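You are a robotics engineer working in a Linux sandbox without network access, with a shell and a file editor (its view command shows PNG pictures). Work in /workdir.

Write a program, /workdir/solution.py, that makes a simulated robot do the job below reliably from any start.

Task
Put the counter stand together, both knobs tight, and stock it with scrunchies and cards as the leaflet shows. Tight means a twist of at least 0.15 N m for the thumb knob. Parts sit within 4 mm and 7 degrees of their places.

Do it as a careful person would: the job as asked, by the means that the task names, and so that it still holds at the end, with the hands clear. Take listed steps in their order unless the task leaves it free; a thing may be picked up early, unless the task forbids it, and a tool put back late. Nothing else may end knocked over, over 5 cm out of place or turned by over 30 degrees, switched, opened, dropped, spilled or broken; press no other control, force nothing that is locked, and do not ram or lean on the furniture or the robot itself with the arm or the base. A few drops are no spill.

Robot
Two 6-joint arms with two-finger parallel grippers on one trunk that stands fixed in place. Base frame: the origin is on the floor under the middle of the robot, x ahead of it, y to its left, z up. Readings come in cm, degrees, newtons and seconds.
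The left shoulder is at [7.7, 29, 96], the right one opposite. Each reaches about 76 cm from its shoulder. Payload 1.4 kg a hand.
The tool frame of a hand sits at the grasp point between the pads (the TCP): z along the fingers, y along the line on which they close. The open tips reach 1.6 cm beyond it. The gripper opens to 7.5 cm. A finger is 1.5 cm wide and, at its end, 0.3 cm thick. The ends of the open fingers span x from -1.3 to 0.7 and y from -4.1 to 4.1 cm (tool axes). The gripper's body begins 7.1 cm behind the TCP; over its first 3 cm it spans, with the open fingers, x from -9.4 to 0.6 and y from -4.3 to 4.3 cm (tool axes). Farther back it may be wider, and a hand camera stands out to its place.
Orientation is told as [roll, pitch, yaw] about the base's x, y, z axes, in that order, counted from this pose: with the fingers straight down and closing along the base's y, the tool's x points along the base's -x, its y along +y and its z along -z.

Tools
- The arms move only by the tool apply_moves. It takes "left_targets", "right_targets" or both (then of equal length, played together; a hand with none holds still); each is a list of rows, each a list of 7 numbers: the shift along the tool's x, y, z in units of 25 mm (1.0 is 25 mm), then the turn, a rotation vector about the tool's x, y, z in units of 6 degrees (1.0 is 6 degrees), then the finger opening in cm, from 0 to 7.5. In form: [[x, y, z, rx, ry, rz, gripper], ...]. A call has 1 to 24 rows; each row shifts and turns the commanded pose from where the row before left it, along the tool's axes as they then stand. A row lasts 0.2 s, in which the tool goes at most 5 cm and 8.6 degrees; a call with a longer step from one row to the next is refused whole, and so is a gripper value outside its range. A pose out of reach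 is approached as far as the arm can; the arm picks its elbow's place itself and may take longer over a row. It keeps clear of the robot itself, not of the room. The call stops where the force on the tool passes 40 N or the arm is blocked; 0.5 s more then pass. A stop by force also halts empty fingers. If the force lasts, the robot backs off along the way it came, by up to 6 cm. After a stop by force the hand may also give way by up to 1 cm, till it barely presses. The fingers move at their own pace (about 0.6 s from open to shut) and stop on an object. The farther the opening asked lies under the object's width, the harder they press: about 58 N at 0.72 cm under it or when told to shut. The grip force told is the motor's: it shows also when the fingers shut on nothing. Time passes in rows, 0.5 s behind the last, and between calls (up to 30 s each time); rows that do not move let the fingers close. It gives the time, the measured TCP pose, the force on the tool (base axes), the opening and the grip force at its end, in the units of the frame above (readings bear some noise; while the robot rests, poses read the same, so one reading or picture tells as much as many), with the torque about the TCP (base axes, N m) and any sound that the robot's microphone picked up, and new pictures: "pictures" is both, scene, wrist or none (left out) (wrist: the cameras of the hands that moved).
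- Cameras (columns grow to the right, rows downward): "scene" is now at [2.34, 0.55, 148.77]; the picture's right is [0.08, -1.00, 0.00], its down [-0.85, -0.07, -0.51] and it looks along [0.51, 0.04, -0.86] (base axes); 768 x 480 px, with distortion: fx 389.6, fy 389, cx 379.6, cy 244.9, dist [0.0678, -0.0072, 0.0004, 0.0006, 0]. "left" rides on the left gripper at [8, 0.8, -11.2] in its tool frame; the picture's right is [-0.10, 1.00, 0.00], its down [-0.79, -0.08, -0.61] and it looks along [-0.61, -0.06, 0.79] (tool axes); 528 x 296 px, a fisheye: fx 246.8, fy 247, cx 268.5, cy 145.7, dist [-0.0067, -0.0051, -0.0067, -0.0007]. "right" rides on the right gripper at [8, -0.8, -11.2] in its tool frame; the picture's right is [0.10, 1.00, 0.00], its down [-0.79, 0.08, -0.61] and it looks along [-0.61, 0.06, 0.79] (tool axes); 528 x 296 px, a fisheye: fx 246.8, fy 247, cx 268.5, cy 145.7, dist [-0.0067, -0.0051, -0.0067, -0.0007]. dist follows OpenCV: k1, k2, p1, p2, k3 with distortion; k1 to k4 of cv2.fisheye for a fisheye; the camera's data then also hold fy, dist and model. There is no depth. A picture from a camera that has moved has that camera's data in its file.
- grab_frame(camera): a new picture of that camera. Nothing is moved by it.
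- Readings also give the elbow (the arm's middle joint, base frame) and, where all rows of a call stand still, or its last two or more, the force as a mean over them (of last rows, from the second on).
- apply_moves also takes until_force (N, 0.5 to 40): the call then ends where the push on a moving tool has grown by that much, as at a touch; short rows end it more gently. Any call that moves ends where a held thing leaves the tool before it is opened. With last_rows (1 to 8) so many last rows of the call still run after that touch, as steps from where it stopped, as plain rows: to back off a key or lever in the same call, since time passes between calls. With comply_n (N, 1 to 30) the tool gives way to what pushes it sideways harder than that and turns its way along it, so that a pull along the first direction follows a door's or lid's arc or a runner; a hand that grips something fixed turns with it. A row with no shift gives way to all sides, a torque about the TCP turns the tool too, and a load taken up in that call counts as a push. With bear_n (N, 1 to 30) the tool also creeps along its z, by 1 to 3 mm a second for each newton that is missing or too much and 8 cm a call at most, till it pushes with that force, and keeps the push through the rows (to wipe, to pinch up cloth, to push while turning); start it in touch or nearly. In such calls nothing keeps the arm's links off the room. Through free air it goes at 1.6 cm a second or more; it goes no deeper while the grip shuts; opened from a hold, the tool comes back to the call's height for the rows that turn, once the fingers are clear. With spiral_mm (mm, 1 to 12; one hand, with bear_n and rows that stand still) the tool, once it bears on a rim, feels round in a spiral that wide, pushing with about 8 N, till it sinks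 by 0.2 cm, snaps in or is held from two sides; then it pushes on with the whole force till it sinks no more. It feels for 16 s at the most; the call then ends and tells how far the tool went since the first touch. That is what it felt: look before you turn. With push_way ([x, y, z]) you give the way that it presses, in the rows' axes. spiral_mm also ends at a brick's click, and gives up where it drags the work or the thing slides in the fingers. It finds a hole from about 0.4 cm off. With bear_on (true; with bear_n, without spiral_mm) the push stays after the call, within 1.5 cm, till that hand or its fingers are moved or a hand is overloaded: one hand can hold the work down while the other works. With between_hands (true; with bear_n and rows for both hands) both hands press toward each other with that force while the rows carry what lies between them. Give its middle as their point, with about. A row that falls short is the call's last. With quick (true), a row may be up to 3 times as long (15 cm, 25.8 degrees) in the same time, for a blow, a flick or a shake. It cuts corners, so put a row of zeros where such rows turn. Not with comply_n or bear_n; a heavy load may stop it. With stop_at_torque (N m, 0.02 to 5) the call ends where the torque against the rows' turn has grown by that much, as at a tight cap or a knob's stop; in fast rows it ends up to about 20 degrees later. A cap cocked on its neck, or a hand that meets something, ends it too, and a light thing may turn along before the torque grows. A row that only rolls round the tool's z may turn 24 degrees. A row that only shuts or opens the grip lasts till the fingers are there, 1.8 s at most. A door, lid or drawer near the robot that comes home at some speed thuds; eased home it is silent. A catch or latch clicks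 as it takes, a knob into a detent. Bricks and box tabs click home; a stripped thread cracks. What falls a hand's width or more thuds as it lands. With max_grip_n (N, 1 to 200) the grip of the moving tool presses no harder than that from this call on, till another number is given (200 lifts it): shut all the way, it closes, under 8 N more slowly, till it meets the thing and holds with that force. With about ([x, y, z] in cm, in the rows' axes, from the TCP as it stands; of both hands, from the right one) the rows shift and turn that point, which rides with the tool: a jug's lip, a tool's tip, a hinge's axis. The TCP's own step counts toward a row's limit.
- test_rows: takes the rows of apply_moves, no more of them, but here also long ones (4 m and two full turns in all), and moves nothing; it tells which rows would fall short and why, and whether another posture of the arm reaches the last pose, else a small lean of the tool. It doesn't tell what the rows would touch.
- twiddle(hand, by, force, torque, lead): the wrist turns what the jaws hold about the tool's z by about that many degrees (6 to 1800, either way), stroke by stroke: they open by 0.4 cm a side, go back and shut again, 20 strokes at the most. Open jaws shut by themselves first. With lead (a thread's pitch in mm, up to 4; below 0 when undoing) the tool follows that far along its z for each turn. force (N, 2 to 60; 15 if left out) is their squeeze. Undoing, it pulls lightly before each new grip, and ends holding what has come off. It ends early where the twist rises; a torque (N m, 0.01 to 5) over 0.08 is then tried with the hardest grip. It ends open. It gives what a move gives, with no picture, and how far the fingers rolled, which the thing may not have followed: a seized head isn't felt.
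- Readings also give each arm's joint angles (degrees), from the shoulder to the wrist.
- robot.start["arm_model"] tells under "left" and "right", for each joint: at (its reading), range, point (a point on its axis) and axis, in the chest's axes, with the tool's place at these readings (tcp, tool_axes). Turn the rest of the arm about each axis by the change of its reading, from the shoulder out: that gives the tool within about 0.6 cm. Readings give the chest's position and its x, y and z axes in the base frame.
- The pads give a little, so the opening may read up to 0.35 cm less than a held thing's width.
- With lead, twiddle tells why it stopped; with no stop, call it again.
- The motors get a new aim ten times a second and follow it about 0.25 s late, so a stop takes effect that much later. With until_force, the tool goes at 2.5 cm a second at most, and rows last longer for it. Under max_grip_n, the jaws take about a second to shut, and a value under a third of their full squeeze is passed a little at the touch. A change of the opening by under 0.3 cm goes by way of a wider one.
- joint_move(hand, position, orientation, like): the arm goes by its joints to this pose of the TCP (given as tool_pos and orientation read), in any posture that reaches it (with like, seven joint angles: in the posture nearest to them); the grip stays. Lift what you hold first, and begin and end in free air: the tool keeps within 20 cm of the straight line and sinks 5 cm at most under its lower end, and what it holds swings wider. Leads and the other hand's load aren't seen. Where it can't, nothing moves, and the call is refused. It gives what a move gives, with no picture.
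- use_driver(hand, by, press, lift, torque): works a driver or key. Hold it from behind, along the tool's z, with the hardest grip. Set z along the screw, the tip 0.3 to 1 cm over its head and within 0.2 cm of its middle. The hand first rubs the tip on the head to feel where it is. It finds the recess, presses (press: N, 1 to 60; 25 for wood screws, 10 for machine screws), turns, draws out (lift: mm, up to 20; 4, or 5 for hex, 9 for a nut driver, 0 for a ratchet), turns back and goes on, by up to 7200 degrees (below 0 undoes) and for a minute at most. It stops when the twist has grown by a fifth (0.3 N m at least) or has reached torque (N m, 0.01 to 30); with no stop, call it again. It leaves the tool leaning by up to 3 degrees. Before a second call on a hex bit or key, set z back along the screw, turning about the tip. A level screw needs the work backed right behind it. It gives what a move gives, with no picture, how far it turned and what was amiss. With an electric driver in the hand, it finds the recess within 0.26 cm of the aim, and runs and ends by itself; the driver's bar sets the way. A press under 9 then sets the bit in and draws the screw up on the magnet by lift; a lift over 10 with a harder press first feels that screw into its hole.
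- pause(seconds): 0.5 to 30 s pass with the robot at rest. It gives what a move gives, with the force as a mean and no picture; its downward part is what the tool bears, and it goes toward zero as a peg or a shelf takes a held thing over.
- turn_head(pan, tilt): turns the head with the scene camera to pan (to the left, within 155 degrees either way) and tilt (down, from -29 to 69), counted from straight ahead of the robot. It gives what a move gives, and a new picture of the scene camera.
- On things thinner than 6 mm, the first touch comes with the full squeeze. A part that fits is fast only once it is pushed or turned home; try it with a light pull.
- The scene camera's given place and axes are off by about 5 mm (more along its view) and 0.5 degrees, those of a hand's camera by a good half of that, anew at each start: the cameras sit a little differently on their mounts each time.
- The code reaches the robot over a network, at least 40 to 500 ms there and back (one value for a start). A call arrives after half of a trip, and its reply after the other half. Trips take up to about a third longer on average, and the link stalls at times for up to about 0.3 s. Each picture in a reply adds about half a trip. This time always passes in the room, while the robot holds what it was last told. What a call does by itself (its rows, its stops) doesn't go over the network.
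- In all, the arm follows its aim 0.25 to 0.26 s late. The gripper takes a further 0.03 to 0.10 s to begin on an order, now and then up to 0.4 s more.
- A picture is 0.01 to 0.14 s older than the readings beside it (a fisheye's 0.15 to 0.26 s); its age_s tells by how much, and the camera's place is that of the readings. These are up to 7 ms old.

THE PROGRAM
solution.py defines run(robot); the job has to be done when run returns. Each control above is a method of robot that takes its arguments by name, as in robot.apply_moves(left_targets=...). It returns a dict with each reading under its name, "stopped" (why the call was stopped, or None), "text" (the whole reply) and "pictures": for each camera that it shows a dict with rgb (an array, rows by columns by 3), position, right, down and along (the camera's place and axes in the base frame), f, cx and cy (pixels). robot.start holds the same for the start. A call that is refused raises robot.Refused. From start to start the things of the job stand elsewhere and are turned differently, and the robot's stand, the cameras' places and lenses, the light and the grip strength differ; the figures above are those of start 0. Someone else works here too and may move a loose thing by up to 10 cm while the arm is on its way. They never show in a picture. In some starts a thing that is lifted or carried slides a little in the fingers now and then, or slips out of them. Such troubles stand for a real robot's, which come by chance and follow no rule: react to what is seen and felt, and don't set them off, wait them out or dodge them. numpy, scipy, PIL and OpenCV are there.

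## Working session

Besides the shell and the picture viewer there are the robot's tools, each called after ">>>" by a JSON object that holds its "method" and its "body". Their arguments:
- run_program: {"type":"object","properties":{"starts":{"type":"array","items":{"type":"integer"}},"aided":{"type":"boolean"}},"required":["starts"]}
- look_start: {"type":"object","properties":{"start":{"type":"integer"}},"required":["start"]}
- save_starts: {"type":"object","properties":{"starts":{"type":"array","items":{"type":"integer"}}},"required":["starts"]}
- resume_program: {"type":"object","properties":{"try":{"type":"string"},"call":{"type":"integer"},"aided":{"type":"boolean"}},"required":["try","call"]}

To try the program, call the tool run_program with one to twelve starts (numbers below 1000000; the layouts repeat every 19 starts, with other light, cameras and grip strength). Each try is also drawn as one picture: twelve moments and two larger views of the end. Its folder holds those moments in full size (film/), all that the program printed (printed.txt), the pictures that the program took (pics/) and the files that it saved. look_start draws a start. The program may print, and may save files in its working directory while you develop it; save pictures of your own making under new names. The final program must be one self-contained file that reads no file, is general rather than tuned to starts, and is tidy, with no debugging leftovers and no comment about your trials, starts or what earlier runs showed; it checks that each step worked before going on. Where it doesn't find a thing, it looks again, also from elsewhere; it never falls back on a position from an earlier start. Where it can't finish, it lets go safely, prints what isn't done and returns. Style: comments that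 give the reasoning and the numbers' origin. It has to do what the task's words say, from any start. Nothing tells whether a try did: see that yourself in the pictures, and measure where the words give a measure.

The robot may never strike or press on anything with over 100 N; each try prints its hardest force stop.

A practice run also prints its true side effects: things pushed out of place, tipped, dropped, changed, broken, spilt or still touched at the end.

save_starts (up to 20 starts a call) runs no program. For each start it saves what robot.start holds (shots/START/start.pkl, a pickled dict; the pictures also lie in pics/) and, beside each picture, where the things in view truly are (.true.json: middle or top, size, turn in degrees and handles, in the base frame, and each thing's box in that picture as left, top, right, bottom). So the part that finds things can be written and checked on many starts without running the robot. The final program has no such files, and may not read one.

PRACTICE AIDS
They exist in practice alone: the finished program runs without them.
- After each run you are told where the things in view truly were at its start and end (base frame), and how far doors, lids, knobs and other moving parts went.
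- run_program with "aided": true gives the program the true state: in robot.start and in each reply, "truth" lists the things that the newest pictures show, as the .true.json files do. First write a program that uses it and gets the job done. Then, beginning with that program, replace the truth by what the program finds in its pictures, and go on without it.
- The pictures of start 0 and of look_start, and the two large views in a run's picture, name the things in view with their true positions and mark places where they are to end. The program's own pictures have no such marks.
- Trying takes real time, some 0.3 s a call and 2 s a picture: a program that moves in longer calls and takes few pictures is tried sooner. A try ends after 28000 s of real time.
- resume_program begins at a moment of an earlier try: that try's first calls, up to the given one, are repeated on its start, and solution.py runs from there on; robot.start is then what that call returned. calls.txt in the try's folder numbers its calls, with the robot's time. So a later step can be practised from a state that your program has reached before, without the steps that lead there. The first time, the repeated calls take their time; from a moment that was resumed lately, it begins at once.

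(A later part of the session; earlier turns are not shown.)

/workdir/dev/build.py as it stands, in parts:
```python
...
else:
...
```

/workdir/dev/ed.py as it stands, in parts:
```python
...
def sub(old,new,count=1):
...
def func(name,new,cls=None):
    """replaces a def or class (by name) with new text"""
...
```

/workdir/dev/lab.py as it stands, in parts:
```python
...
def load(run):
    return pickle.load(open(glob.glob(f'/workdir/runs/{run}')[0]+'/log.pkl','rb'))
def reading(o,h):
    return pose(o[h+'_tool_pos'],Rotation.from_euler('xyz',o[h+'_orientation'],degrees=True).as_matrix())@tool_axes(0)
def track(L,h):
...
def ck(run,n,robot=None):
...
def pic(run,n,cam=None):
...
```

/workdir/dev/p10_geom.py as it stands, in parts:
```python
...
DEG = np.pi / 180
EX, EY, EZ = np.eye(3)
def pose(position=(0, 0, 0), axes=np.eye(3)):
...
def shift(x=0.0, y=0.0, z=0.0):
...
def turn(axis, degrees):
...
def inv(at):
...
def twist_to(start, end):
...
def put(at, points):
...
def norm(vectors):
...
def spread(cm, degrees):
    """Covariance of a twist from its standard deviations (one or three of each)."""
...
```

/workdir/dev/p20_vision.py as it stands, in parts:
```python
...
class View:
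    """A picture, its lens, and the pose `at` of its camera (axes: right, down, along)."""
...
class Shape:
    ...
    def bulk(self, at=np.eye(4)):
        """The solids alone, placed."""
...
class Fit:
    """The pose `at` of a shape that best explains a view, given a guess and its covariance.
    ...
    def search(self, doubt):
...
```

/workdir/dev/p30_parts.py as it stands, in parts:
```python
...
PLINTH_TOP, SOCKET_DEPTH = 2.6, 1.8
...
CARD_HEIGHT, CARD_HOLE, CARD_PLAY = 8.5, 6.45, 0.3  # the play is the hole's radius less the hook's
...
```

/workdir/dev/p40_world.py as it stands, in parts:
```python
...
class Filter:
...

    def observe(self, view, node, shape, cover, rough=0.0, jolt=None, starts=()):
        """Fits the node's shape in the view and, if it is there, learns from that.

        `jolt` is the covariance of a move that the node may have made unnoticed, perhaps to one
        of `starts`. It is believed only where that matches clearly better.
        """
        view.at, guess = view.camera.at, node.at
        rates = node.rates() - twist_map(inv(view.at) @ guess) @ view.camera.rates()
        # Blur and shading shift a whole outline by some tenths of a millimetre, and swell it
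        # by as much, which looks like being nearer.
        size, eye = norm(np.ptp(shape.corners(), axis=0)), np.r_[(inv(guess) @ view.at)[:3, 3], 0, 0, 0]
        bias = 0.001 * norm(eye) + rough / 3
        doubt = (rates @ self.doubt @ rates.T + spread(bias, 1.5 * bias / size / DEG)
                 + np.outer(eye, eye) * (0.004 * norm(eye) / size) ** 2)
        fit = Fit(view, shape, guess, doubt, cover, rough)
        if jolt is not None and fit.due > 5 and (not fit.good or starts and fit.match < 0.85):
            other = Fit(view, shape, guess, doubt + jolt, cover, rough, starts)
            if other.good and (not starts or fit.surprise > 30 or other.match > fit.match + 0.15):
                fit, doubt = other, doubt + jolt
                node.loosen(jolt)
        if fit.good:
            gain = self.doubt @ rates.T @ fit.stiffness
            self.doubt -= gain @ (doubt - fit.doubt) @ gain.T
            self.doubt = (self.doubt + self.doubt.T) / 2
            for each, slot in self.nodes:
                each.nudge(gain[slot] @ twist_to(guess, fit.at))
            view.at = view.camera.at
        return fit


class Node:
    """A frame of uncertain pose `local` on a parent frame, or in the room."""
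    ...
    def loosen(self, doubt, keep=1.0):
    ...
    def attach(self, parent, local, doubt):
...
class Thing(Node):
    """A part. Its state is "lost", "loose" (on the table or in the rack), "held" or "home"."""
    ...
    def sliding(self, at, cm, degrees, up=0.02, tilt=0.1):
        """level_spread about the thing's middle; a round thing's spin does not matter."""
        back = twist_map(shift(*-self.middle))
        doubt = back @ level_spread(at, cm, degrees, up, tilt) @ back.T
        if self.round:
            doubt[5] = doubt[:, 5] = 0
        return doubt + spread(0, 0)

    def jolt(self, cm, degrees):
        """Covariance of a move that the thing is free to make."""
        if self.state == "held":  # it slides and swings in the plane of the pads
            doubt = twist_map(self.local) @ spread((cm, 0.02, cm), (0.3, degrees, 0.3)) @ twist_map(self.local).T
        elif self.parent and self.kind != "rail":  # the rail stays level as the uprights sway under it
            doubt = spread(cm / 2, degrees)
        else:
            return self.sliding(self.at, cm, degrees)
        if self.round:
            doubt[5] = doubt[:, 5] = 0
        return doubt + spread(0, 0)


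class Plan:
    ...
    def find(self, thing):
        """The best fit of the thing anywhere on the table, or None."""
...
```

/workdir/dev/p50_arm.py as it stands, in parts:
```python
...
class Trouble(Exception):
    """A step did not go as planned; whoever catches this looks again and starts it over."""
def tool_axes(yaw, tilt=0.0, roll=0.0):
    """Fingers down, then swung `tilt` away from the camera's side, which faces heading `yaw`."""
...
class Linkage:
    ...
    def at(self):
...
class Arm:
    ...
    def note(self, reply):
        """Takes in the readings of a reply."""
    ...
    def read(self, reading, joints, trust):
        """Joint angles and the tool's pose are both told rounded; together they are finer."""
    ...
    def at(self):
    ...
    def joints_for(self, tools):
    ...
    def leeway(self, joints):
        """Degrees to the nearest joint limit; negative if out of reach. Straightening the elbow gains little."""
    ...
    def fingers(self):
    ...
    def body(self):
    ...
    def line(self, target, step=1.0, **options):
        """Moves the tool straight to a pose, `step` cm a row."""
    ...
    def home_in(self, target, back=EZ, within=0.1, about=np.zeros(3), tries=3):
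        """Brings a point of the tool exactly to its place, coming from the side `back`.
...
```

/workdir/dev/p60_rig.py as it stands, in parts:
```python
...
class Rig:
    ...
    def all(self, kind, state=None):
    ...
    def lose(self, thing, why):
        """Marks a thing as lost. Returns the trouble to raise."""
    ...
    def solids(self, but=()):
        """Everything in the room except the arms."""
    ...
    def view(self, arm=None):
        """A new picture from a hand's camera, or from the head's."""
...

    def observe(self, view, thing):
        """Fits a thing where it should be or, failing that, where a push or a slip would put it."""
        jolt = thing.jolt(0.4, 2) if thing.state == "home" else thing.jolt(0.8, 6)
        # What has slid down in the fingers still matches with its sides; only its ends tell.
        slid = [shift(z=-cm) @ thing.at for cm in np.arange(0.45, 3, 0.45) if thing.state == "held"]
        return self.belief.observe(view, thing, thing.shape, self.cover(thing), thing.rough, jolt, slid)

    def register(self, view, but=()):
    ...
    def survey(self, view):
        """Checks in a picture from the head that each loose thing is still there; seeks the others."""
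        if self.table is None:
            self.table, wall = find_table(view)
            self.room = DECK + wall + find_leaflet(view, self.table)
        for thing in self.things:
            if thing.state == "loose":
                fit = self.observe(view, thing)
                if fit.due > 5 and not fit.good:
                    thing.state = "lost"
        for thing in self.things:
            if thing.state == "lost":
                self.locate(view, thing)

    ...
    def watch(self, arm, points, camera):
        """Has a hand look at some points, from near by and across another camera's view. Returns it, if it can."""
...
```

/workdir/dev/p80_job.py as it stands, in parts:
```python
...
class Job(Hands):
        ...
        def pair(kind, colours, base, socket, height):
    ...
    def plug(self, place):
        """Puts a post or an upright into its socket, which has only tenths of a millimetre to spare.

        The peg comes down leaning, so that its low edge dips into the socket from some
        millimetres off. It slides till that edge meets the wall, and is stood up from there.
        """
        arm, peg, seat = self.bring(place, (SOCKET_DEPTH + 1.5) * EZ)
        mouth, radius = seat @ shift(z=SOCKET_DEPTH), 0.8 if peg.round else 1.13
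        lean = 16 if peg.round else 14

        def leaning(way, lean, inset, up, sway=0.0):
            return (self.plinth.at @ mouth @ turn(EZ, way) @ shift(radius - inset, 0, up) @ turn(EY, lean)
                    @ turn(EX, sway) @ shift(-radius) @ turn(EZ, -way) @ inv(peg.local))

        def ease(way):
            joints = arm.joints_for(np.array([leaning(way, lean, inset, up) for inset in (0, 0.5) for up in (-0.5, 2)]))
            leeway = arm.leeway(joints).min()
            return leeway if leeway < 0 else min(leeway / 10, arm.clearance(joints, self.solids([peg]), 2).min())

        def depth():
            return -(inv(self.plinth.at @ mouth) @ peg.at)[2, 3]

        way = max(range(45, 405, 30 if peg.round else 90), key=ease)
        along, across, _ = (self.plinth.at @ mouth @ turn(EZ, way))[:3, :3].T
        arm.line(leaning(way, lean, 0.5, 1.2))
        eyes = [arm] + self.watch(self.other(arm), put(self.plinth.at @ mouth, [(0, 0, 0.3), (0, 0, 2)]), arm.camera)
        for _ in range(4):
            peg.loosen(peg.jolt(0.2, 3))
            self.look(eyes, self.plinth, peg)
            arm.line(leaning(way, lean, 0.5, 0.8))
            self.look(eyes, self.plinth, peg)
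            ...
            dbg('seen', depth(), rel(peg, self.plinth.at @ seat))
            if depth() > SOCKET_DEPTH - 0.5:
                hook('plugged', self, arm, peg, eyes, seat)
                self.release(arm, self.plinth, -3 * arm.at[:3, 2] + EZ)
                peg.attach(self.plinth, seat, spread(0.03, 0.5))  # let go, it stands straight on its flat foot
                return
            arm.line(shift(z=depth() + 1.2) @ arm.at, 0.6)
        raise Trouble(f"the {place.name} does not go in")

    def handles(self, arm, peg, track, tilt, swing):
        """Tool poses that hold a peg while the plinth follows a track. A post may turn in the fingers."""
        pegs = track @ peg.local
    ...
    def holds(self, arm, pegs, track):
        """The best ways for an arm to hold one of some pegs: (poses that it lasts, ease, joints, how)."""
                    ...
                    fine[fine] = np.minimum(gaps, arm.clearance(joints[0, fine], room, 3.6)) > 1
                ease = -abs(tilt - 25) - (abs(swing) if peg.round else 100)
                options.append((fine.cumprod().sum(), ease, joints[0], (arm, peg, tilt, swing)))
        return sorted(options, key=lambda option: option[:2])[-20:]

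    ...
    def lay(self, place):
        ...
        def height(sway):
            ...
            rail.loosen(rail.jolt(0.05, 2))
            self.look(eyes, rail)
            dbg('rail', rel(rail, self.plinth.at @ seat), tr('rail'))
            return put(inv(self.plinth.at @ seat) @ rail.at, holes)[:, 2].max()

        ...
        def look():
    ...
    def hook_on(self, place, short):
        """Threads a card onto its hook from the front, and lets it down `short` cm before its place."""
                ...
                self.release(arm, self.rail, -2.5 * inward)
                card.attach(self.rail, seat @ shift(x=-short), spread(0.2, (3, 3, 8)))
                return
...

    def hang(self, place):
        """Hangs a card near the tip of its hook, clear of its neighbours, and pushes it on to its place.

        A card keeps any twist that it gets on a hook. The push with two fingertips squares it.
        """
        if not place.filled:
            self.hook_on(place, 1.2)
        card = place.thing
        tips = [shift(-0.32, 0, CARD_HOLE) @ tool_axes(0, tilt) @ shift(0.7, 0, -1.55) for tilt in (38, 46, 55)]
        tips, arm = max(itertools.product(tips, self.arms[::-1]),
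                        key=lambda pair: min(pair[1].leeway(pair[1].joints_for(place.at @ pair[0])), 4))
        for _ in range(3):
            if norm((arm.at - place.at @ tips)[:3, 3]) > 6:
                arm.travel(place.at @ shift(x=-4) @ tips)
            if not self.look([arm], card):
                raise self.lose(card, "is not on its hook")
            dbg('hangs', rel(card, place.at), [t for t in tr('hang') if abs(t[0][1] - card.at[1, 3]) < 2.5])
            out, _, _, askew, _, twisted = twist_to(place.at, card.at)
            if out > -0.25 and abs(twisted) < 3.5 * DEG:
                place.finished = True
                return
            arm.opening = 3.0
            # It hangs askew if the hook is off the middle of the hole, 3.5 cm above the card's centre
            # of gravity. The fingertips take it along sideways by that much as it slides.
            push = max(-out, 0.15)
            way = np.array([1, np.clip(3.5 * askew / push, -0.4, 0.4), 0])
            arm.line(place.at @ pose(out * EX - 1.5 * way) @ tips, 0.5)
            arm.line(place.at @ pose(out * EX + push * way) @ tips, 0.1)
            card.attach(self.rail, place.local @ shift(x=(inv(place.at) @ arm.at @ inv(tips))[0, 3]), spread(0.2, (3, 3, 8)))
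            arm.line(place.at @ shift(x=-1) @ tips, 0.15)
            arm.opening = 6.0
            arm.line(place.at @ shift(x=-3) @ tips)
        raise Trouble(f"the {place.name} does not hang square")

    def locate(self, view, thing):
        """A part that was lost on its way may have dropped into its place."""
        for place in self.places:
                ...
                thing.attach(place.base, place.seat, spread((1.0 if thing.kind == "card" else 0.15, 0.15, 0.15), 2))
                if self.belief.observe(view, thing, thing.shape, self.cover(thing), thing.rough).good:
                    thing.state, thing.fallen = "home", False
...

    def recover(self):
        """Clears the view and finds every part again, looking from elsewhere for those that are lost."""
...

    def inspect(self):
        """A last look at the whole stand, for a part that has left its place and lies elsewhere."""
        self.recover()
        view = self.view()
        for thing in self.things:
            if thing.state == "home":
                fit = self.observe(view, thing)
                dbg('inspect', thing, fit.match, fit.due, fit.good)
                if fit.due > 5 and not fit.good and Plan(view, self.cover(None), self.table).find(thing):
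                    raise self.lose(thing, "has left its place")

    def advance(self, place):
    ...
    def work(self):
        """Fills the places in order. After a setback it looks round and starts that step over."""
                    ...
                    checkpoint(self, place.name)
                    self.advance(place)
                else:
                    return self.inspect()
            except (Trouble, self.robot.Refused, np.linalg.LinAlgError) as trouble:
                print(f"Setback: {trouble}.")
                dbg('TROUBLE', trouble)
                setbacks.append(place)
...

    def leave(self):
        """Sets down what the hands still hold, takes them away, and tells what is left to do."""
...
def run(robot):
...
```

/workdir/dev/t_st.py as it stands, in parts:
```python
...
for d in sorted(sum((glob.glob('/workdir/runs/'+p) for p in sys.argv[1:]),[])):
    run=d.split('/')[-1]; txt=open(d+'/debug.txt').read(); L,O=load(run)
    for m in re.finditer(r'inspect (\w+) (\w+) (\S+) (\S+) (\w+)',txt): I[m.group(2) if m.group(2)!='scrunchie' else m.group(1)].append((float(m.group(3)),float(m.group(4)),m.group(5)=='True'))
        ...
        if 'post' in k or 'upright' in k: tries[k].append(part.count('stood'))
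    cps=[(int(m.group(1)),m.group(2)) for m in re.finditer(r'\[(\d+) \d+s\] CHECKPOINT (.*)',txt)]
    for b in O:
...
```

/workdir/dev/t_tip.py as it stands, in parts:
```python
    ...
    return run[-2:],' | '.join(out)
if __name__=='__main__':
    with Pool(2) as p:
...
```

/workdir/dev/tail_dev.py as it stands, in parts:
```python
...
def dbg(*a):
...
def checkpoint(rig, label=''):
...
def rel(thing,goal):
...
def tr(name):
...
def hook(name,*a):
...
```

```bash
cd /workdir/dev; cat ed.py; ./E <<'E'
sub('''        `jolt` is the covariance of a move that the node may have made unnoticed, perhaps to one
        of `starts`. It is believed only where that matches clearly better.''','''        `jolt` is the covariance of a move that the node may have made unnoticed, and `strays` are
        poses farther off that it may have got into. Either is believed only if it matches clearly better.''')
sub("rough=0.0, jolt=None, starts=()):","rough=0.0, jolt=None, strays=()):")
sub('''        if jolt is not None and fit.due > 5 and (not fit.good or starts and fit.match < 0.85):
            other = Fit(view, shape, guess, doubt + jolt, cover, rough, starts)
            if other.good and (not starts or fit.surprise > 30 or other.match > fit.match + 0.15):
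''','''        if jolt is not None and fit.due > 5 and (not fit.good or strays and fit.match < 0.88):
            jolt = jolt + sum(np.outer(way, way) / len(strays) for way in (twist_to(guess, at) for at in strays))
            other = Fit(view, shape, guess, doubt + jolt, cover, rough, strays)
            if other.good and (not strays or fit.surprise > 30 or other.match > min(fit.match + 0.15, 0.7 + 0.3 * fit.match)):
''')
sub('''        # What has slid down in the fingers still matches with its sides; only its ends tell.
        slid = [shift(z=-cm) @ thing.at for cm in np.arange(0.45, 3, 0.45) if thing.state == "held"]
        return self.belief.observe(view, thing, thing.shape, self.cover(thing), thing.rough, jolt, slid)
''','''        return self.belief.observe(view, thing, thing.shape, self.cover(thing), thing.rough, jolt, thing.strays())
''')
sub('''        if self.round:
            doubt[5] = doubt[:, 5] = 0
        return doubt + spread(0, 0)


class Plan:''','''        if self.round:
            doubt[5] = doubt[:, 5] = 0
        return doubt + spread(0, 0)

    def strays(self):
        """Poses that a fit would not find by itself. What has slid along its sides still matches with them."""
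        lying = not self.parent and self.at[2, 2] < 0.5
        if self.kind == "upright" and self.state != "home" or self.kind in ("post", "card") and lying:
            return [self.at @ shift(z=cm) for cm in np.arange(-self.middle[2], self.middle[2], 0.45)]
        if self.state == "held":
            return [shift(z=-cm) @ self.at for cm in np.arange(0.45, 3, 0.45)]
        if self.kind == "card" and self.parent and self.parent.kind == "rail":  # its hole lets it twist by 56 degrees
            return [self.at @ turn(EZ, twist) for twist in range(-56, 57, 14)]
        return []


class Plan:''')
E
cat > t_slid.py <<'E'
from lab import *
import re,collections,copy
from multiprocessing import Pool
def one(run):
    d='/workdir/runs/'+run; txt=open(d+'/debug.txt').read(); L,O=load(run); out=[]
    C={e[0]:e[3] for e in L if isinstance(e[3],dict)}
    cps=[(int(m.group(1)),m.group(2)) for m in re.finditer(r'\[(\d+) \d+s\] CHECKPOINT (.*)',txt)]
    rnd=np.random.default_rng(int(run[-2:]))
    for (a,name),(b,_) in zip(cps,cps[1:]):
        if 'upright' not in name: continue
        job=ck(run,a); others=job.solids(job.all('upright'))
        for n in sorted({o['n'] for o in O if a<o['n']<b and o['cam']!='scene'})[:6]:
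            v=View(pic(run,n))
            for arm in job.arms: arm.note([C[i] for i in C if i<=n and arm.side+'_tool_pos' in C[i]][-1])
            obs=[o for o in O if o['n']==n and 'upright' in o['name'] and o['due']>5]
            for o in obs:
                arm=job.left if o['cam']=='left' else job.right
                near=min(norm(put(o['at'],(0,0,9))-x.at[:3,3]) for x in job.arms)
                if near>9: continue
                held=o['at'][2,2]>.5
                cover=others+arm.fingers().bulk(o['view']@inv(arm.camera.local))+job.other(arm).body()
                for cm in (0,rnd.choice([.6,1,1.5,2.5,5])*rnd.choice([-1,1])):
                    B=Filter(); v.camera=Node(B,None,o['view'],spread(.07,.16)); t=Thing(B,'upright','white'); t.state='held' if held else 'loose'
                    t.attach(None,o['at']@shift(z=cm),spread(.1,1)); t0=time.time()
                    f=B.observe(v,t,t.shape,cover,0,t.sliding(t.at,.8,6),t.strays())
                    e=twist_to(inv(o['view'])@o['at'],inv(v.camera.at)@t.at)
                    out.append((run,n,held,norm(arm.at[:3,3]-put(o['at'],(0,0,9)))<9,abs(cm),e[2],f.match,o['match'],f.good,time.time()-t0))
    return out
if __name__=='__main__':
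    runs=[d.split('/')[-1] for d in sorted(sum((glob.glob('/workdir/runs/'+p) for p in sys.argv[1:]),[]))]
    R=sum(Pool(2).map(one,runs),[]); G=collections.defaultdict(list)
    for r in R:
        G[r[2:5]].append(r)
        if r[4]==0 and abs(r[5])>.25: print('jump',r[0],r[1],r[2],r[3],np.array(r[5:8]))
    for k,v in sorted(G.items()): print(np.array(k,float),len(v),'wrong&good',sum(abs(r[5])>.35 and r[8] for r in v),'bad',sum(not r[8] for r in v),'t %.2f'%np.mean([r[9] for r in v]))
E
OMP_NUM_THREADS=1 timeout 560 python3 t_slid.py '046*' '045*'
```

```text
import glob
def sub(old,new,count=1):
    hits=[f for f in sorted(glob.glob('/workdir/dev/p[0-9][0-9]_*.py')) if old in open(f).read()]
    assert len(hits)==1 and (count==0 or open(hits[0]).read().count(old)==count),(hits,old[:80])
    s=open(hits[0]).read(); open(hits[0],'w').write(s.replace(old,new))
def func(name,new,cls=None):
    """replaces a def or class (by name) with new text"""
    import ast
    hits=[]
    for f in sorted(glob.glob('/workdir/dev/p[0-9][0-9]_*.py')):
        t=ast.parse(open(f).read())
        for top in t.body:
            for n in [top]+(top.body if isinstance(top,ast.ClassDef) else []):
                if getattr(n,'name',None)==name and (cls is None or getattr(top,'name',None)==cls): hits.append((f,min([n.lineno]+[d.lineno for d in n.decorator_list]),n.end_lineno))
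    assert len(hits)==1,(name,hits)
    f,a,b=hits[0]; L=open(f).read().split('\n')
    L[a-1:b+(new=='')]=new.strip('\n').split('\n') if new else []; open(f,'w').write('\n'.join(L))
jump 045_start58 108 False True [-0.3   0.97  0.81]
jump 046_start77 145 False True [5.92 0.99 0.67]
jump 046_start77 148 False True [5.88 0.99 0.69]
jump 046_start77 158 True True [5.74 0.97 0.8 ]
jump 046_start77 159 True False [5.84 0.92 0.49]
jump 046_start77 161 True True [5.74 0.95 0.77]
jump 046_start77 162 True False [5.56 0.94 0.51]
[0. 1. 0.] 127 wrong&good 2 bad 4 t 0.05
[0.  1.  0.6] 19 wrong&good 19 bad 0 t 0.03
[0. 1. 1.] 23 wrong&good 15 bad 0 t 0.12
[0.  1.  1.5] 30 wrong&good 14 bad 1 t 0.16
[0.  1.  2.5] 26 wrong&good 16 bad 2 t 0.14
[0. 1. 5.] 29 wrong&good 15 bad 1 t 0.15
[1. 0. 0.] 98 wrong&good 2 bad 0 t 0.13
[1.  0.  0.6] 12 wrong&good 8 bad 0 t 0.27
[1. 0. 1.] 21 wrong&good 15 bad 0 t 0.31
[1.  0.  1.5] 18 wrong&good 14 bad 0 t 0.33
[1.  0.  2.5] 25 wrong&good 7 bad 0 t 0.35
[1. 0. 5.] 22 wrong&good 9 bad 0 t 0.34
[1. 1. 0.] 98 wrong&good 2 bad 0 t 0.06
[1.  1.  0.6] 19 wrong&good 19 bad 0 t 0.08
[1. 1. 1.] 19 wrong&good 19 bad 0 t 0.09
[1.  1.  1.5] 18 wrong&good 18 bad 0 t 0.11
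[1.  1.  2.5] 18 wrong&good 16 bad 0 t 0.17
[1. 1. 5.] 24 wrong&good 16 bad 0 t 0.20
```

```bash
cd /workdir/dev; ./E <<'E'
sub("(not fit.good or strays and fit.match < 0.88):","(strays or not fit.good):")
sub("if other.good and (not strays or fit.surprise > 30 or other.match > min(fit.match + 0.15, 0.7 + 0.3 * fit.match)):",
"""better = other.match > fit.match + 0.15 or other.match > 0.85 and other.score > 1.04 * fit.score + 4
            if other.good and (better or not strays or fit.surprise > 30):""")
sub("        _, self.match, self.due, self.at, self.doubt = max(results","        self.score, self.match, self.due, self.at, self.doubt = max(results")
E
OMP_NUM_THREADS=1 timeout 560 python3 t_slid.py '046*' '045*'
```

```text
jump 045_start58 92 True True [0.29 0.95 0.9 ]
jump 045_start58 108 False True [-0.3   0.97  0.81]
jump 045_start62 96 True True [-5.69  0.87  0.89]
jump 046_start77 145 False True [5.92 0.99 0.67]
jump 046_start77 148 False True [5.88 0.99 0.69]
jump 046_start77 158 True True [5.74 0.97 0.8 ]
jump 046_start77 159 True False [5.84 0.92 0.49]
jump 046_start77 161 True True [5.74 0.95 0.77]
jump 046_start77 162 True False [5.56 0.94 0.51]
[0. 1. 0.] 127 wrong&good 2 bad 4 t 0.28
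[0.  1.  0.6] 19 wrong&good 12 bad 0 t 0.26
[0. 1. 1.] 23 wrong&good 5 bad 0 t 0.26
[0.  1.  1.5] 30 wrong&good 4 bad 1 t 0.26
[0.  1.  2.5] 26 wrong&good 4 bad 2 t 0.26
[0. 1. 5.] 29 wrong&good 4 bad 1 t 0.27
[1. 0. 0.] 98 wrong&good 2 bad 0 t 0.39
[1.  0.  0.6] 12 wrong&good 2 bad 0 t 0.34
[1. 0. 1.] 21 wrong&good 4 bad 0 t 0.36
[1.  0.  1.5] 18 wrong&good 2 bad 0 t 0.34
[1.  0.  2.5] 25 wrong&good 1 bad 0 t 0.36
[1. 0. 5.] 22 wrong&good 0 bad 0 t 0.37
[1. 1. 0.] 98 wrong&good 3 bad 0 t 0.28
[1.  1.  0.6] 19 wrong&good 13 bad 0 t 0.25
[1. 1. 1.] 19 wrong&good 5 bad 0 t 0.27
[1.  1.  1.5] 18 wrong&good 4 bad 0 t 0.26
[1.  1.  2.5] 18 wrong&good 4 bad 0 t 0.25
[1. 1. 5.] 24 wrong&good 3 bad 0 t 0.26
```

```bash
cd /workdir/dev; ./E <<'E'
sub("other.match > 0.85 and other.score","other.match > max(fit.match, 0.85) and other.score")
E
python3 - <<'E'
from lab import *
import re
L,O=load('046_start77')
s=''
for b in O:
    if 174<b['n']<470 and b['due']>5 and b['match']<.62 and b['name'].split()[-1] in('upright','rail'): s+=f"{b['n']}{b['cam'][0]}:{b['name'].split()[-1][0]} {b['match']:.2f}/{b['due']:.0f}  "
print(s)
for d in sorted(glob.glob('/workdir/runs/04[056]_*')):
    run=d.split('/')[-1]
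    if run.endswith('77'): continue
    txt=open(d+'/debug.txt').read(); m=re.search(r'\[(\d+) \d+s\] CHECKPOINT left purple',txt); r=re.search(r'\[(\d+) \d+s\] CHECKPOINT left pink knob',txt)
    if not m: continue
    L,O=load(run)
    s=' '.join(f"{b['n']}{b['cam'][0]}:{b['name'].split()[-1][0]} {b['match']:.2f}/{b['due']:.0f}" for b in O if b['due']>12 and b['match']<.35 and (b['n']>int(m.group(1)) and b['name'].split()[-1] in('upright','post') or b['n']>int(r.group(1)) and 'rail' in b['name']))
    if s: print(run,s)
E
```

```text
196l:u 0.19/29  199l:u 0.21/28  205l:u 0.39/25  213l:u 0.57/48  216l:u 0.58/46  221l:u 0.28/25  230l:u 0.16/28  233l:u 0.16/29  233l:u 0.62/13  236r:u 0.30/30  240r:u 0.30/20  252l:u 0.21/40  253r:u 0.31/39  256l:u 0.13/41  259l:u 0.19/39  263r:u 0.15/33  278l:u 0.21/42  279r:u 0.46/32  281l:u 0.17/27  284l:u 0.16/20  309l:u 0.00/48  311l:u 0.00/41  315l:u 0.09/23  347l:u 0.23/49  349l:u 0.24/48  353l:u 0.26/45  355l:u 0.28/28  358l:u 0.32/26  365l:u 0.02/51  367l:u 0.02/43  371l:u 0.11/37  383l:u 0.13/36  385l:u 0.00/33  389l:u 0.23/30  400l:u 0.04/48  403l:u 0.00/41  407l:u 0.10/48  422r:u 0.10/39  430r:u 0.08/36  435r:u 0.09/30  438l:r 0.36/132  439r:u 0.31/28  439r:r 0.29/226  451l:r 0.30/153  451l:u 0.41/35  464l:r 0.56/116  464l:u 0.19/32  
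040_start40 958r:r 0.30/44
040_start45 800r:u 0.04/21 969r:r 0.24/48
040_start47 972r:r 0.34/41
040_start51 911r:r 0.31/44
045_start54 991r:r 0.17/28 997r:r 0.33/35 1068r:r 0.35/47
045_start57 352l:u 0.20/79 352l:p 0.20/20
045_start58 943r:r 0.32/65 953r:r 0.31/43
045_start59 1035r:r 0.35/57
045_start61 924r:r 0.28/54 934r:r 0.24/51
046_start66 966r:r 0.33/51 968r:r 0.31/55 971r:r 0.32/53 975r:r 0.25/57 981r:r 0.31/45 986r:r 0.29/48
046_start74 1186r:r 0.26/41 1188r:r 0.28/50 1191r:r 0.27/51 1195r:r 0.22/51
```

```bash
cd /workdir/dev; ./E <<'E'
sub('''        if self.kind == "upright" and self.state != "home" or self.kind in ("post", "card") and lying:''',
'''        if self.kind in ("upright", "post", "card") and lying or (self.kind, self.state) == ("upright", "held"):''')
# plug
sub('''        eyes = [arm] + self.watch(self.other(arm), put(self.plinth.at @ mouth, [(0, 0, 0.3), (0, 0, 2)]), arm.camera)
        for _ in range(4):''','''        sights = put(self.plinth.at @ mouth, [(0, 0, 0.3), (0, 0, 2)])
        eyes = [arm] + (self.watch(self.other(arm), sights, arm.camera) or [None])
        for _ in range(5):''')
sub('''        lean = 16 if peg.round else 14
''','''        lean, aside = 16 if peg.round else 14, np.zeros(2)
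''')
sub('''            return (self.plinth.at @ mouth @ turn(EZ, way) @ shift(radius - inset, 0, up) @ turn(EY, lean)
                    @ turn(EX, sway)''','''            return (self.plinth.at @ mouth @ shift(*aside) @ turn(EZ, way) @ shift(radius - inset, 0, up)
                    @ turn(EY, lean) @ turn(EX, sway)''')
sub('''            if depth() > SOCKET_DEPTH - 0.5:
                hook(''','''            miss = (inv(self.plinth.at @ seat) @ peg.at)[:3, 3]
            if miss[2] < -0.7:
                break  # it has met nothing, so it does not sit in the fingers as thought
            if miss[2] < 0.5 and norm(miss[:2]) < 0.8:
                hook(''')
sub('''  # let go, it stands straight on its flat foot
                return
            arm.line(shift(z=depth() + 1.2) @ arm.at, 0.6)
''','''  # let go, it stands straight on its flat foot
                if self.look(eyes, peg) is False:
                    raise self.lose(peg, "has not stayed in its socket")
                return
            aside = np.clip(aside - 0.7 * miss[:2], -0.45, 0.45)  # friction would make it miss the same way again
            arm.line(shift(z=depth() + 1.2) @ arm.at, 0.6)
''')
# holds
sub('''                ease = -abs(tilt - 25) - (abs(swing) if peg.round else 100)
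''','''                unsteady = arm.leeway(joints[0, 0]) < 4.5  # an arm at full stretch sways as it closes in
                ease = -abs(tilt - 25) - (abs(swing) if peg.round else 100) - 600 * unsteady
''')
# lay
sub('''            self.look(eyes, rail)
''','''            if self.look(eyes, rail) is False and not arm.load:
                raise self.lose(rail, "has not stayed on the uprights")
''')
sub('''                card.attach(self.rail, seat @ shift(x=-short), spread(0.2, (3, 3, 8)))''','''                card.attach(self.rail, seat @ shift(x=-short), spread(0.15, 2))''')
func('hang','''
    def hang(self, place):
        """Hangs a card near the tip of its hook, clear of its neighbours, and pushes it on to its place.

        A card keeps any twist that it gets on a hook. The push with two fingertips squares it.
        """
        if not place.filled:
            for each in self.places:  # the fingers may brush the neighbours, so these are looked at again
                each.finished &= each.kind != "card" or abs(each.local[1, 3] - place.local[1, 3]) > 6
            self.hook_on(place, 1.2)
        card = place.thing
        tips = [shift(-0.32, 0, CARD_HOLE) @ tool_axes(0, tilt) @ shift(0.7, 0, -1.55) for tilt in (38, 46, 55)]
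        tips, arm = max(itertools.product(tips, self.arms[::-1]),
                        key=lambda pair: min(pair[1].leeway(pair[1].joints_for(place.at @ pair[0])), 4))
        for _ in range(4):
            arm.opening, before = 6.0, place.at @ shift(x=-3.5) @ tips
            (arm.travel if norm((arm.at - before)[:3, 3]) > 4 else arm.line)(before)
            card.loosen(spread(0.15, (2, 2, 8)))
            if not self.look([arm], card):
                raise self.lose(card, "is not on its hook")
            dbg('hangs', rel(card, place.at), [t for t in tr('hang') if abs(t[0][1] - card.at[1, 3]) < 2.5])
            out, _, _, askew, _, twisted = twist_to(place.at, card.at)
            if out > -0.25 and abs(twisted) < 3.5 * DEG:
                place.finished = True
                return
            arm.opening = 2.2 * np.cos(twisted)  # halfway between the hook and either edge
            # It hangs askew if the hook is off the middle of the hole, 3.5 cm above the card's centre
            # of gravity. The fingertips take it along sideways by that much as it slides.
            push = max(-out, 0.1)
            way = np.array([1, np.clip(3.5 * askew / push, -0.4, 0.4) * (abs(twisted) < 15 * DEG), 0])
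            arm.home_in(place.at @ pose(out * EX - 2 * way) @ tips, -place.at[:3, :3] @ way, within=0.15)
            arm.line(place.at @ pose(out * EX + push * way) @ tips, 0.1)
            card.attach(self.rail, place.local @ shift(x=(inv(place.at) @ arm.at @ inv(tips))[0, 3]), spread(0.15, 2))
            arm.line(place.at @ shift(x=-1.5) @ tips, 0.15)
        raise Trouble(f"the {place.name} does not hang square")
''')
sub('''                if self.belief.observe(view, thing, thing.shape, self.cover(thing), thing.rough).good:''',
'''                if self.observe(view, thing, spread(0, 0)).good:''')
sub('''    def observe(self, view, thing):
        """Fits a thing where it should be or, failing that, where a push or a slip would put it."""
        jolt = thing.jolt(0.4, 2) if thing.state == "home" else thing.jolt(0.8, 6)
''','''    def observe(self, view, thing, jolt=None):
        """Fits a thing where it should be or, failing that, where a push or a slip would put it."""
        if jolt is None:
            jolt = thing.jolt(0.4, 2) if thing.state == "home" else thing.jolt(0.8, 6)
''')
sub('''        """Checks in a picture from the head that each loose thing is still there; seeks the others."""''',
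'''        """Checks in a picture that each thing is still there, and seeks those that are not."""''')
sub('''            if thing.state == "loose":
                fit = self.observe(view, thing)
                if fit.due > 5 and not fit.good:
                    thing.state = "lost"
''','''            # Only the head sees the stand as a whole, and even it sees little of a scrunchie in its stack.
            if thing.state == "loose" or thing.state == "home" and view.camera is self.head and thing.kind != "scrunchie":
                fit = self.observe(view, thing)
                if fit.due > 5 and not fit.good:
                    thing.fallen, thing.state = thing.fallen or thing.state == "home", "lost"
''')
func('inspect','''
    def inspect(self):
        """Looks, with the arms out of the way, whether all that has been done still holds."""
        done = [place for place in self.places if place.done]
        self.recover()
        for place in done:
            if not place.done:
                raise Trouble(f"the {place.name} has left its place")
''')
sub('''                    self.advance(place)
                else:
                    return self.inspect()
''','''                    self.advance(place)
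                    if all(each.done for each in self.places if each.kind == place.kind):
                        self.inspect()
                else:
                    return
''')
E
python3 lint.py; ./build.py dev 046.69:802 046.74:109 046.77:142 046.67:207 046.71:873; grep -n CHECKPOINT ../runs/046_start67/debug.txt | head -8;  grep -n "CHECKPOINT left white up" ../runs/046_start77/debug.txt
```

```text
UNDEFINED RESUME run
UNDEFINED experiment run
unused ['os', 'on_restored', 'persistent_load', 'persistent_id', 'sys']
unused local persistent_id {'s'}
unused local persistent_load {'s'}
long [1472, 1737, 1853, 1861, 2397, 2403, 2413, 2434, 2435, 2442, 2479] 2483
1:[24 48s] CHECKPOINT left wood post
5:[54 98s] CHECKPOINT right wood post
9:[83 141s] CHECKPOINT left white upright
13:[114 194s] CHECKPOINT right white upright
17:[143 242s] CHECKPOINT left purple scrunchie
25:[235 424s] CHECKPOINT left purple scrunchie
29:[266 487s] CHECKPOINT left purple scrunchie
39:[336 611s] CHECKPOINT right teal scrunchie
9:[81 141s] CHECKPOINT left white uprightTraceback (most recent call last):
  File "/workdir/dev/./build.py", line 12, in <module>
    R.append((list(o['left_tool_pos'])+list(o['right_tool_pos']),int(n),base64.b64encode(zlib.compress(open(f'{d}/ck{n}.pkl','rb').read()))))
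                                                                                                       ~~~~^^^^^^^^^^^^^^^^^^^^^^^
FileNotFoundError: [Errno 2] No such file or directory: '/workdir/runs/046_start67/ck207.pkl'
```

```bash
cd /workdir/dev; ./E <<'E'
sub('''            # Only the head sees the stand as a whole, and even it sees little of a scrunchie in its stack.
            if thing.state == "loose" or thing.state == "home" and view.camera is self.head and thing.kind != "scrunchie":
                fit = self.observe(view, thing)
                if fit.due > 5 and not fit.good:
''','''            if thing.state == "loose" or thing.state == "home" and view.camera is self.head:
                fit = self.observe(view, thing)
                stacked = thing.kind == "scrunchie" and thing.parent  # it hardly shows, and is gone only if seen elsewhere
                if fit.due > 5 and not fit.good and (not stacked or Plan(view, self.cover(None), self.table).find(thing)):
''')
E
cat > e15.py <<'E'
def experiment(job):
    c=[t for t in job.all('card') if t.colour=='orange'][0]
    job.lose(c,''); job.work(); checkpoint(job,'end'); job.leave()
E
./build.py dev e15.py 046.69:854
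```

```text
2510 lines
```

>>> {"method": "resume_program", "body": {"try": "046_start69", "call": 854, "aided": true}}

```text
start 69: the program ran to its end; ended at 1779 s after 119 calls; force stops 0; side effects: none; picture: runs/047_start69/film.png
truly, at the start (base frame, cm): stand plinth middle [56.7, 12.6, 75.3], turned -92.0 degrees; stand upright middle [29.4, 26.4, 74.8], turned 79.0 degrees; scrunchie post middle [47.1, 28.8, 78.4], turned -72.0 degrees; stand upright middle [37.8, 28.9, 74.8], turned 78.0 degrees; scrunchie post middle [40.2, 17.1, 78.4], turned -83.0 degrees; hook rail middle [33.6, -0.4, 75.3], turned -113.0 degrees; header card middle [65.9, -24.8, 77.6], turned -60.0 degrees; hang card middle [60.5, -32.7, 78.8], turned -60.0 degrees; hang card middle [50.6, -28.8, 78.8], turned -60.0 degrees; hang card middle [54.8, -36.0, 78.8], turned -60.0 degrees; hang card middle [56.3, -25.5, 78.8], turned -60.0 degrees; stand scrunchie middle [60.4, 62.6, 74.7], turned 63.0 degrees; stand scrunchie middle [56.2, 39.2, 74.7], turned -3.0 degrees; stand scrunchie middle [67.3, 50.6, 74.7], turned 103.0 degrees; stand scrunchie middle [42.9, 58.4, 74.7], turned 6.0 degrees; stand scrunchie middle [55.9, 52.0, 74.7], turned -137.0 degrees
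truly, at the end (base frame, cm): stand plinth middle [41.4, 3.1, 75.3], turned -91.0 degrees; stand upright middle [44.4, 14.5, 83.4], turned -3.0 degrees; scrunchie post middle [39.4, -14.6, 79.2], turned -106.0 degrees; stand upright middle [44.0, -8.5, 83.4], turned -4.0 degrees; scrunchie post middle [39.9, 20.7, 79.2], turned -89.0 degrees; hook rail middle [41.6, 3.1, 90.9], turned -91.0 degrees; header card middle [44.5, 3.0, 94.2], turned -91.0 degrees; hang card middle [40.3, 11.0, 87.9], turned -92.0 degrees; hang card middle [40.2, 5.8, 87.9], turned -89.0 degrees; hang card middle [40.2, 0.5, 87.9], turned -91.0 degrees; hang card middle [40.0, -4.6, 87.9], turned -91.0 degrees; stand scrunchie middle [40.0, 20.6, 77.3], turned 16.0 degrees; stand scrunchie middle [40.2, 20.5, 78.7], turned -35.0 degrees; stand scrunchie middle [39.5, -14.4, 80.1], turned 56.0 degrees; stand scrunchie middle [39.5, -14.3, 77.3], turned -67.0 degrees; stand scrunchie middle [39.7, -14.6, 78.7], turned 146.0 degrees
The stand is built and stocked.
```

```bash
cd /workdir/dev; ./D 047.69 0 2000 130 | grep -v " card \["; python3 t_cards.py '047*'; ./build.py dev
```

```text
[856] CHECKPOINT orange card
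[858] hangs [-0.1 0.07 -0.14 -0.13 -1.62 56.5 ] [([39.9, 5.8, 87.9], [83.7, 92.2], -35.0)]
[864] hangs [-0.03 -0.16 -0.03 -2.67 -0.46 2.03] [([40.2, 5.8, 87.9], [83.6, 92.3], -89.0)]
[864] CHECKPOINT green card
[887] hangs [-0.95 0.3 0.02 4.23 -0.75 -0.74] [([39.3, 0.5, 87.9], [83.5, 92.3], -91.0)]
[893] hangs [ 0.03 0.2 -0.03 3.05 -0.86 0.28] [([40.2, 0.5, 87.9], [83.6, 92.3], -91.0)]
[893] CHECKPOINT orange card
[896] hangs [-0.01 -0.17 -0.04 -2.78 -0.47 2.27] [([40.2, 5.8, 87.9], [83.6, 92.3], -89.0)]
[896] CHECKPOINT red card
[921] hangs [-1.12 -0.24 0.04 -4.14 -0.1 -0.17] [([39.3, 11.0, 87.9], [83.5, 92.3], -91.0)]
[929] hangs [-0.02 -0.19 0.01 -4.52 -0.33 -0.8 ] [([40.3, 11.0, 87.9], [83.5, 92.3], -92.0)]
[929] CHECKPOINT orange card
[931] hangs [-0.02 -0.14 -0.02 -2.63 -0.61 2.51] [([40.2, 5.8, 87.9], [83.6, 92.3], -89.0)]
[931] CHECKPOINT blue card
[954] hangs [-1.16 -0.04 0. -1.66 -0.62 -0.06] [([38.8, -4.6, 87.9], [83.6, 92.3], -90.0)]
[961] hangs [-0.32 -0.09 0.01 -2.28 -0.28 -0.48] [([39.7, -4.6, 87.9], [83.6, 92.3], -91.0)]
[968] hangs [-0.06 -0.03 0.02 -1.72 -0.01 -0.52] [([40.0, -4.6, 87.9], [83.6, 92.3], -91.0)]
[968] CHECKPOINT green card
[971] hangs [ 0.07 0.22 -0. 3.41 -0.46 0.39] [([40.2, 0.5, 87.9], [83.6, 92.3], -91.0)]
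[973] CHECKPOINT end
[973] cpu 13.83
69 854:[56] 860:[58] 861:[3] 884:[2,0] 918:[0,2,0] 951:[-1,2,0,1]
2505 lines
```

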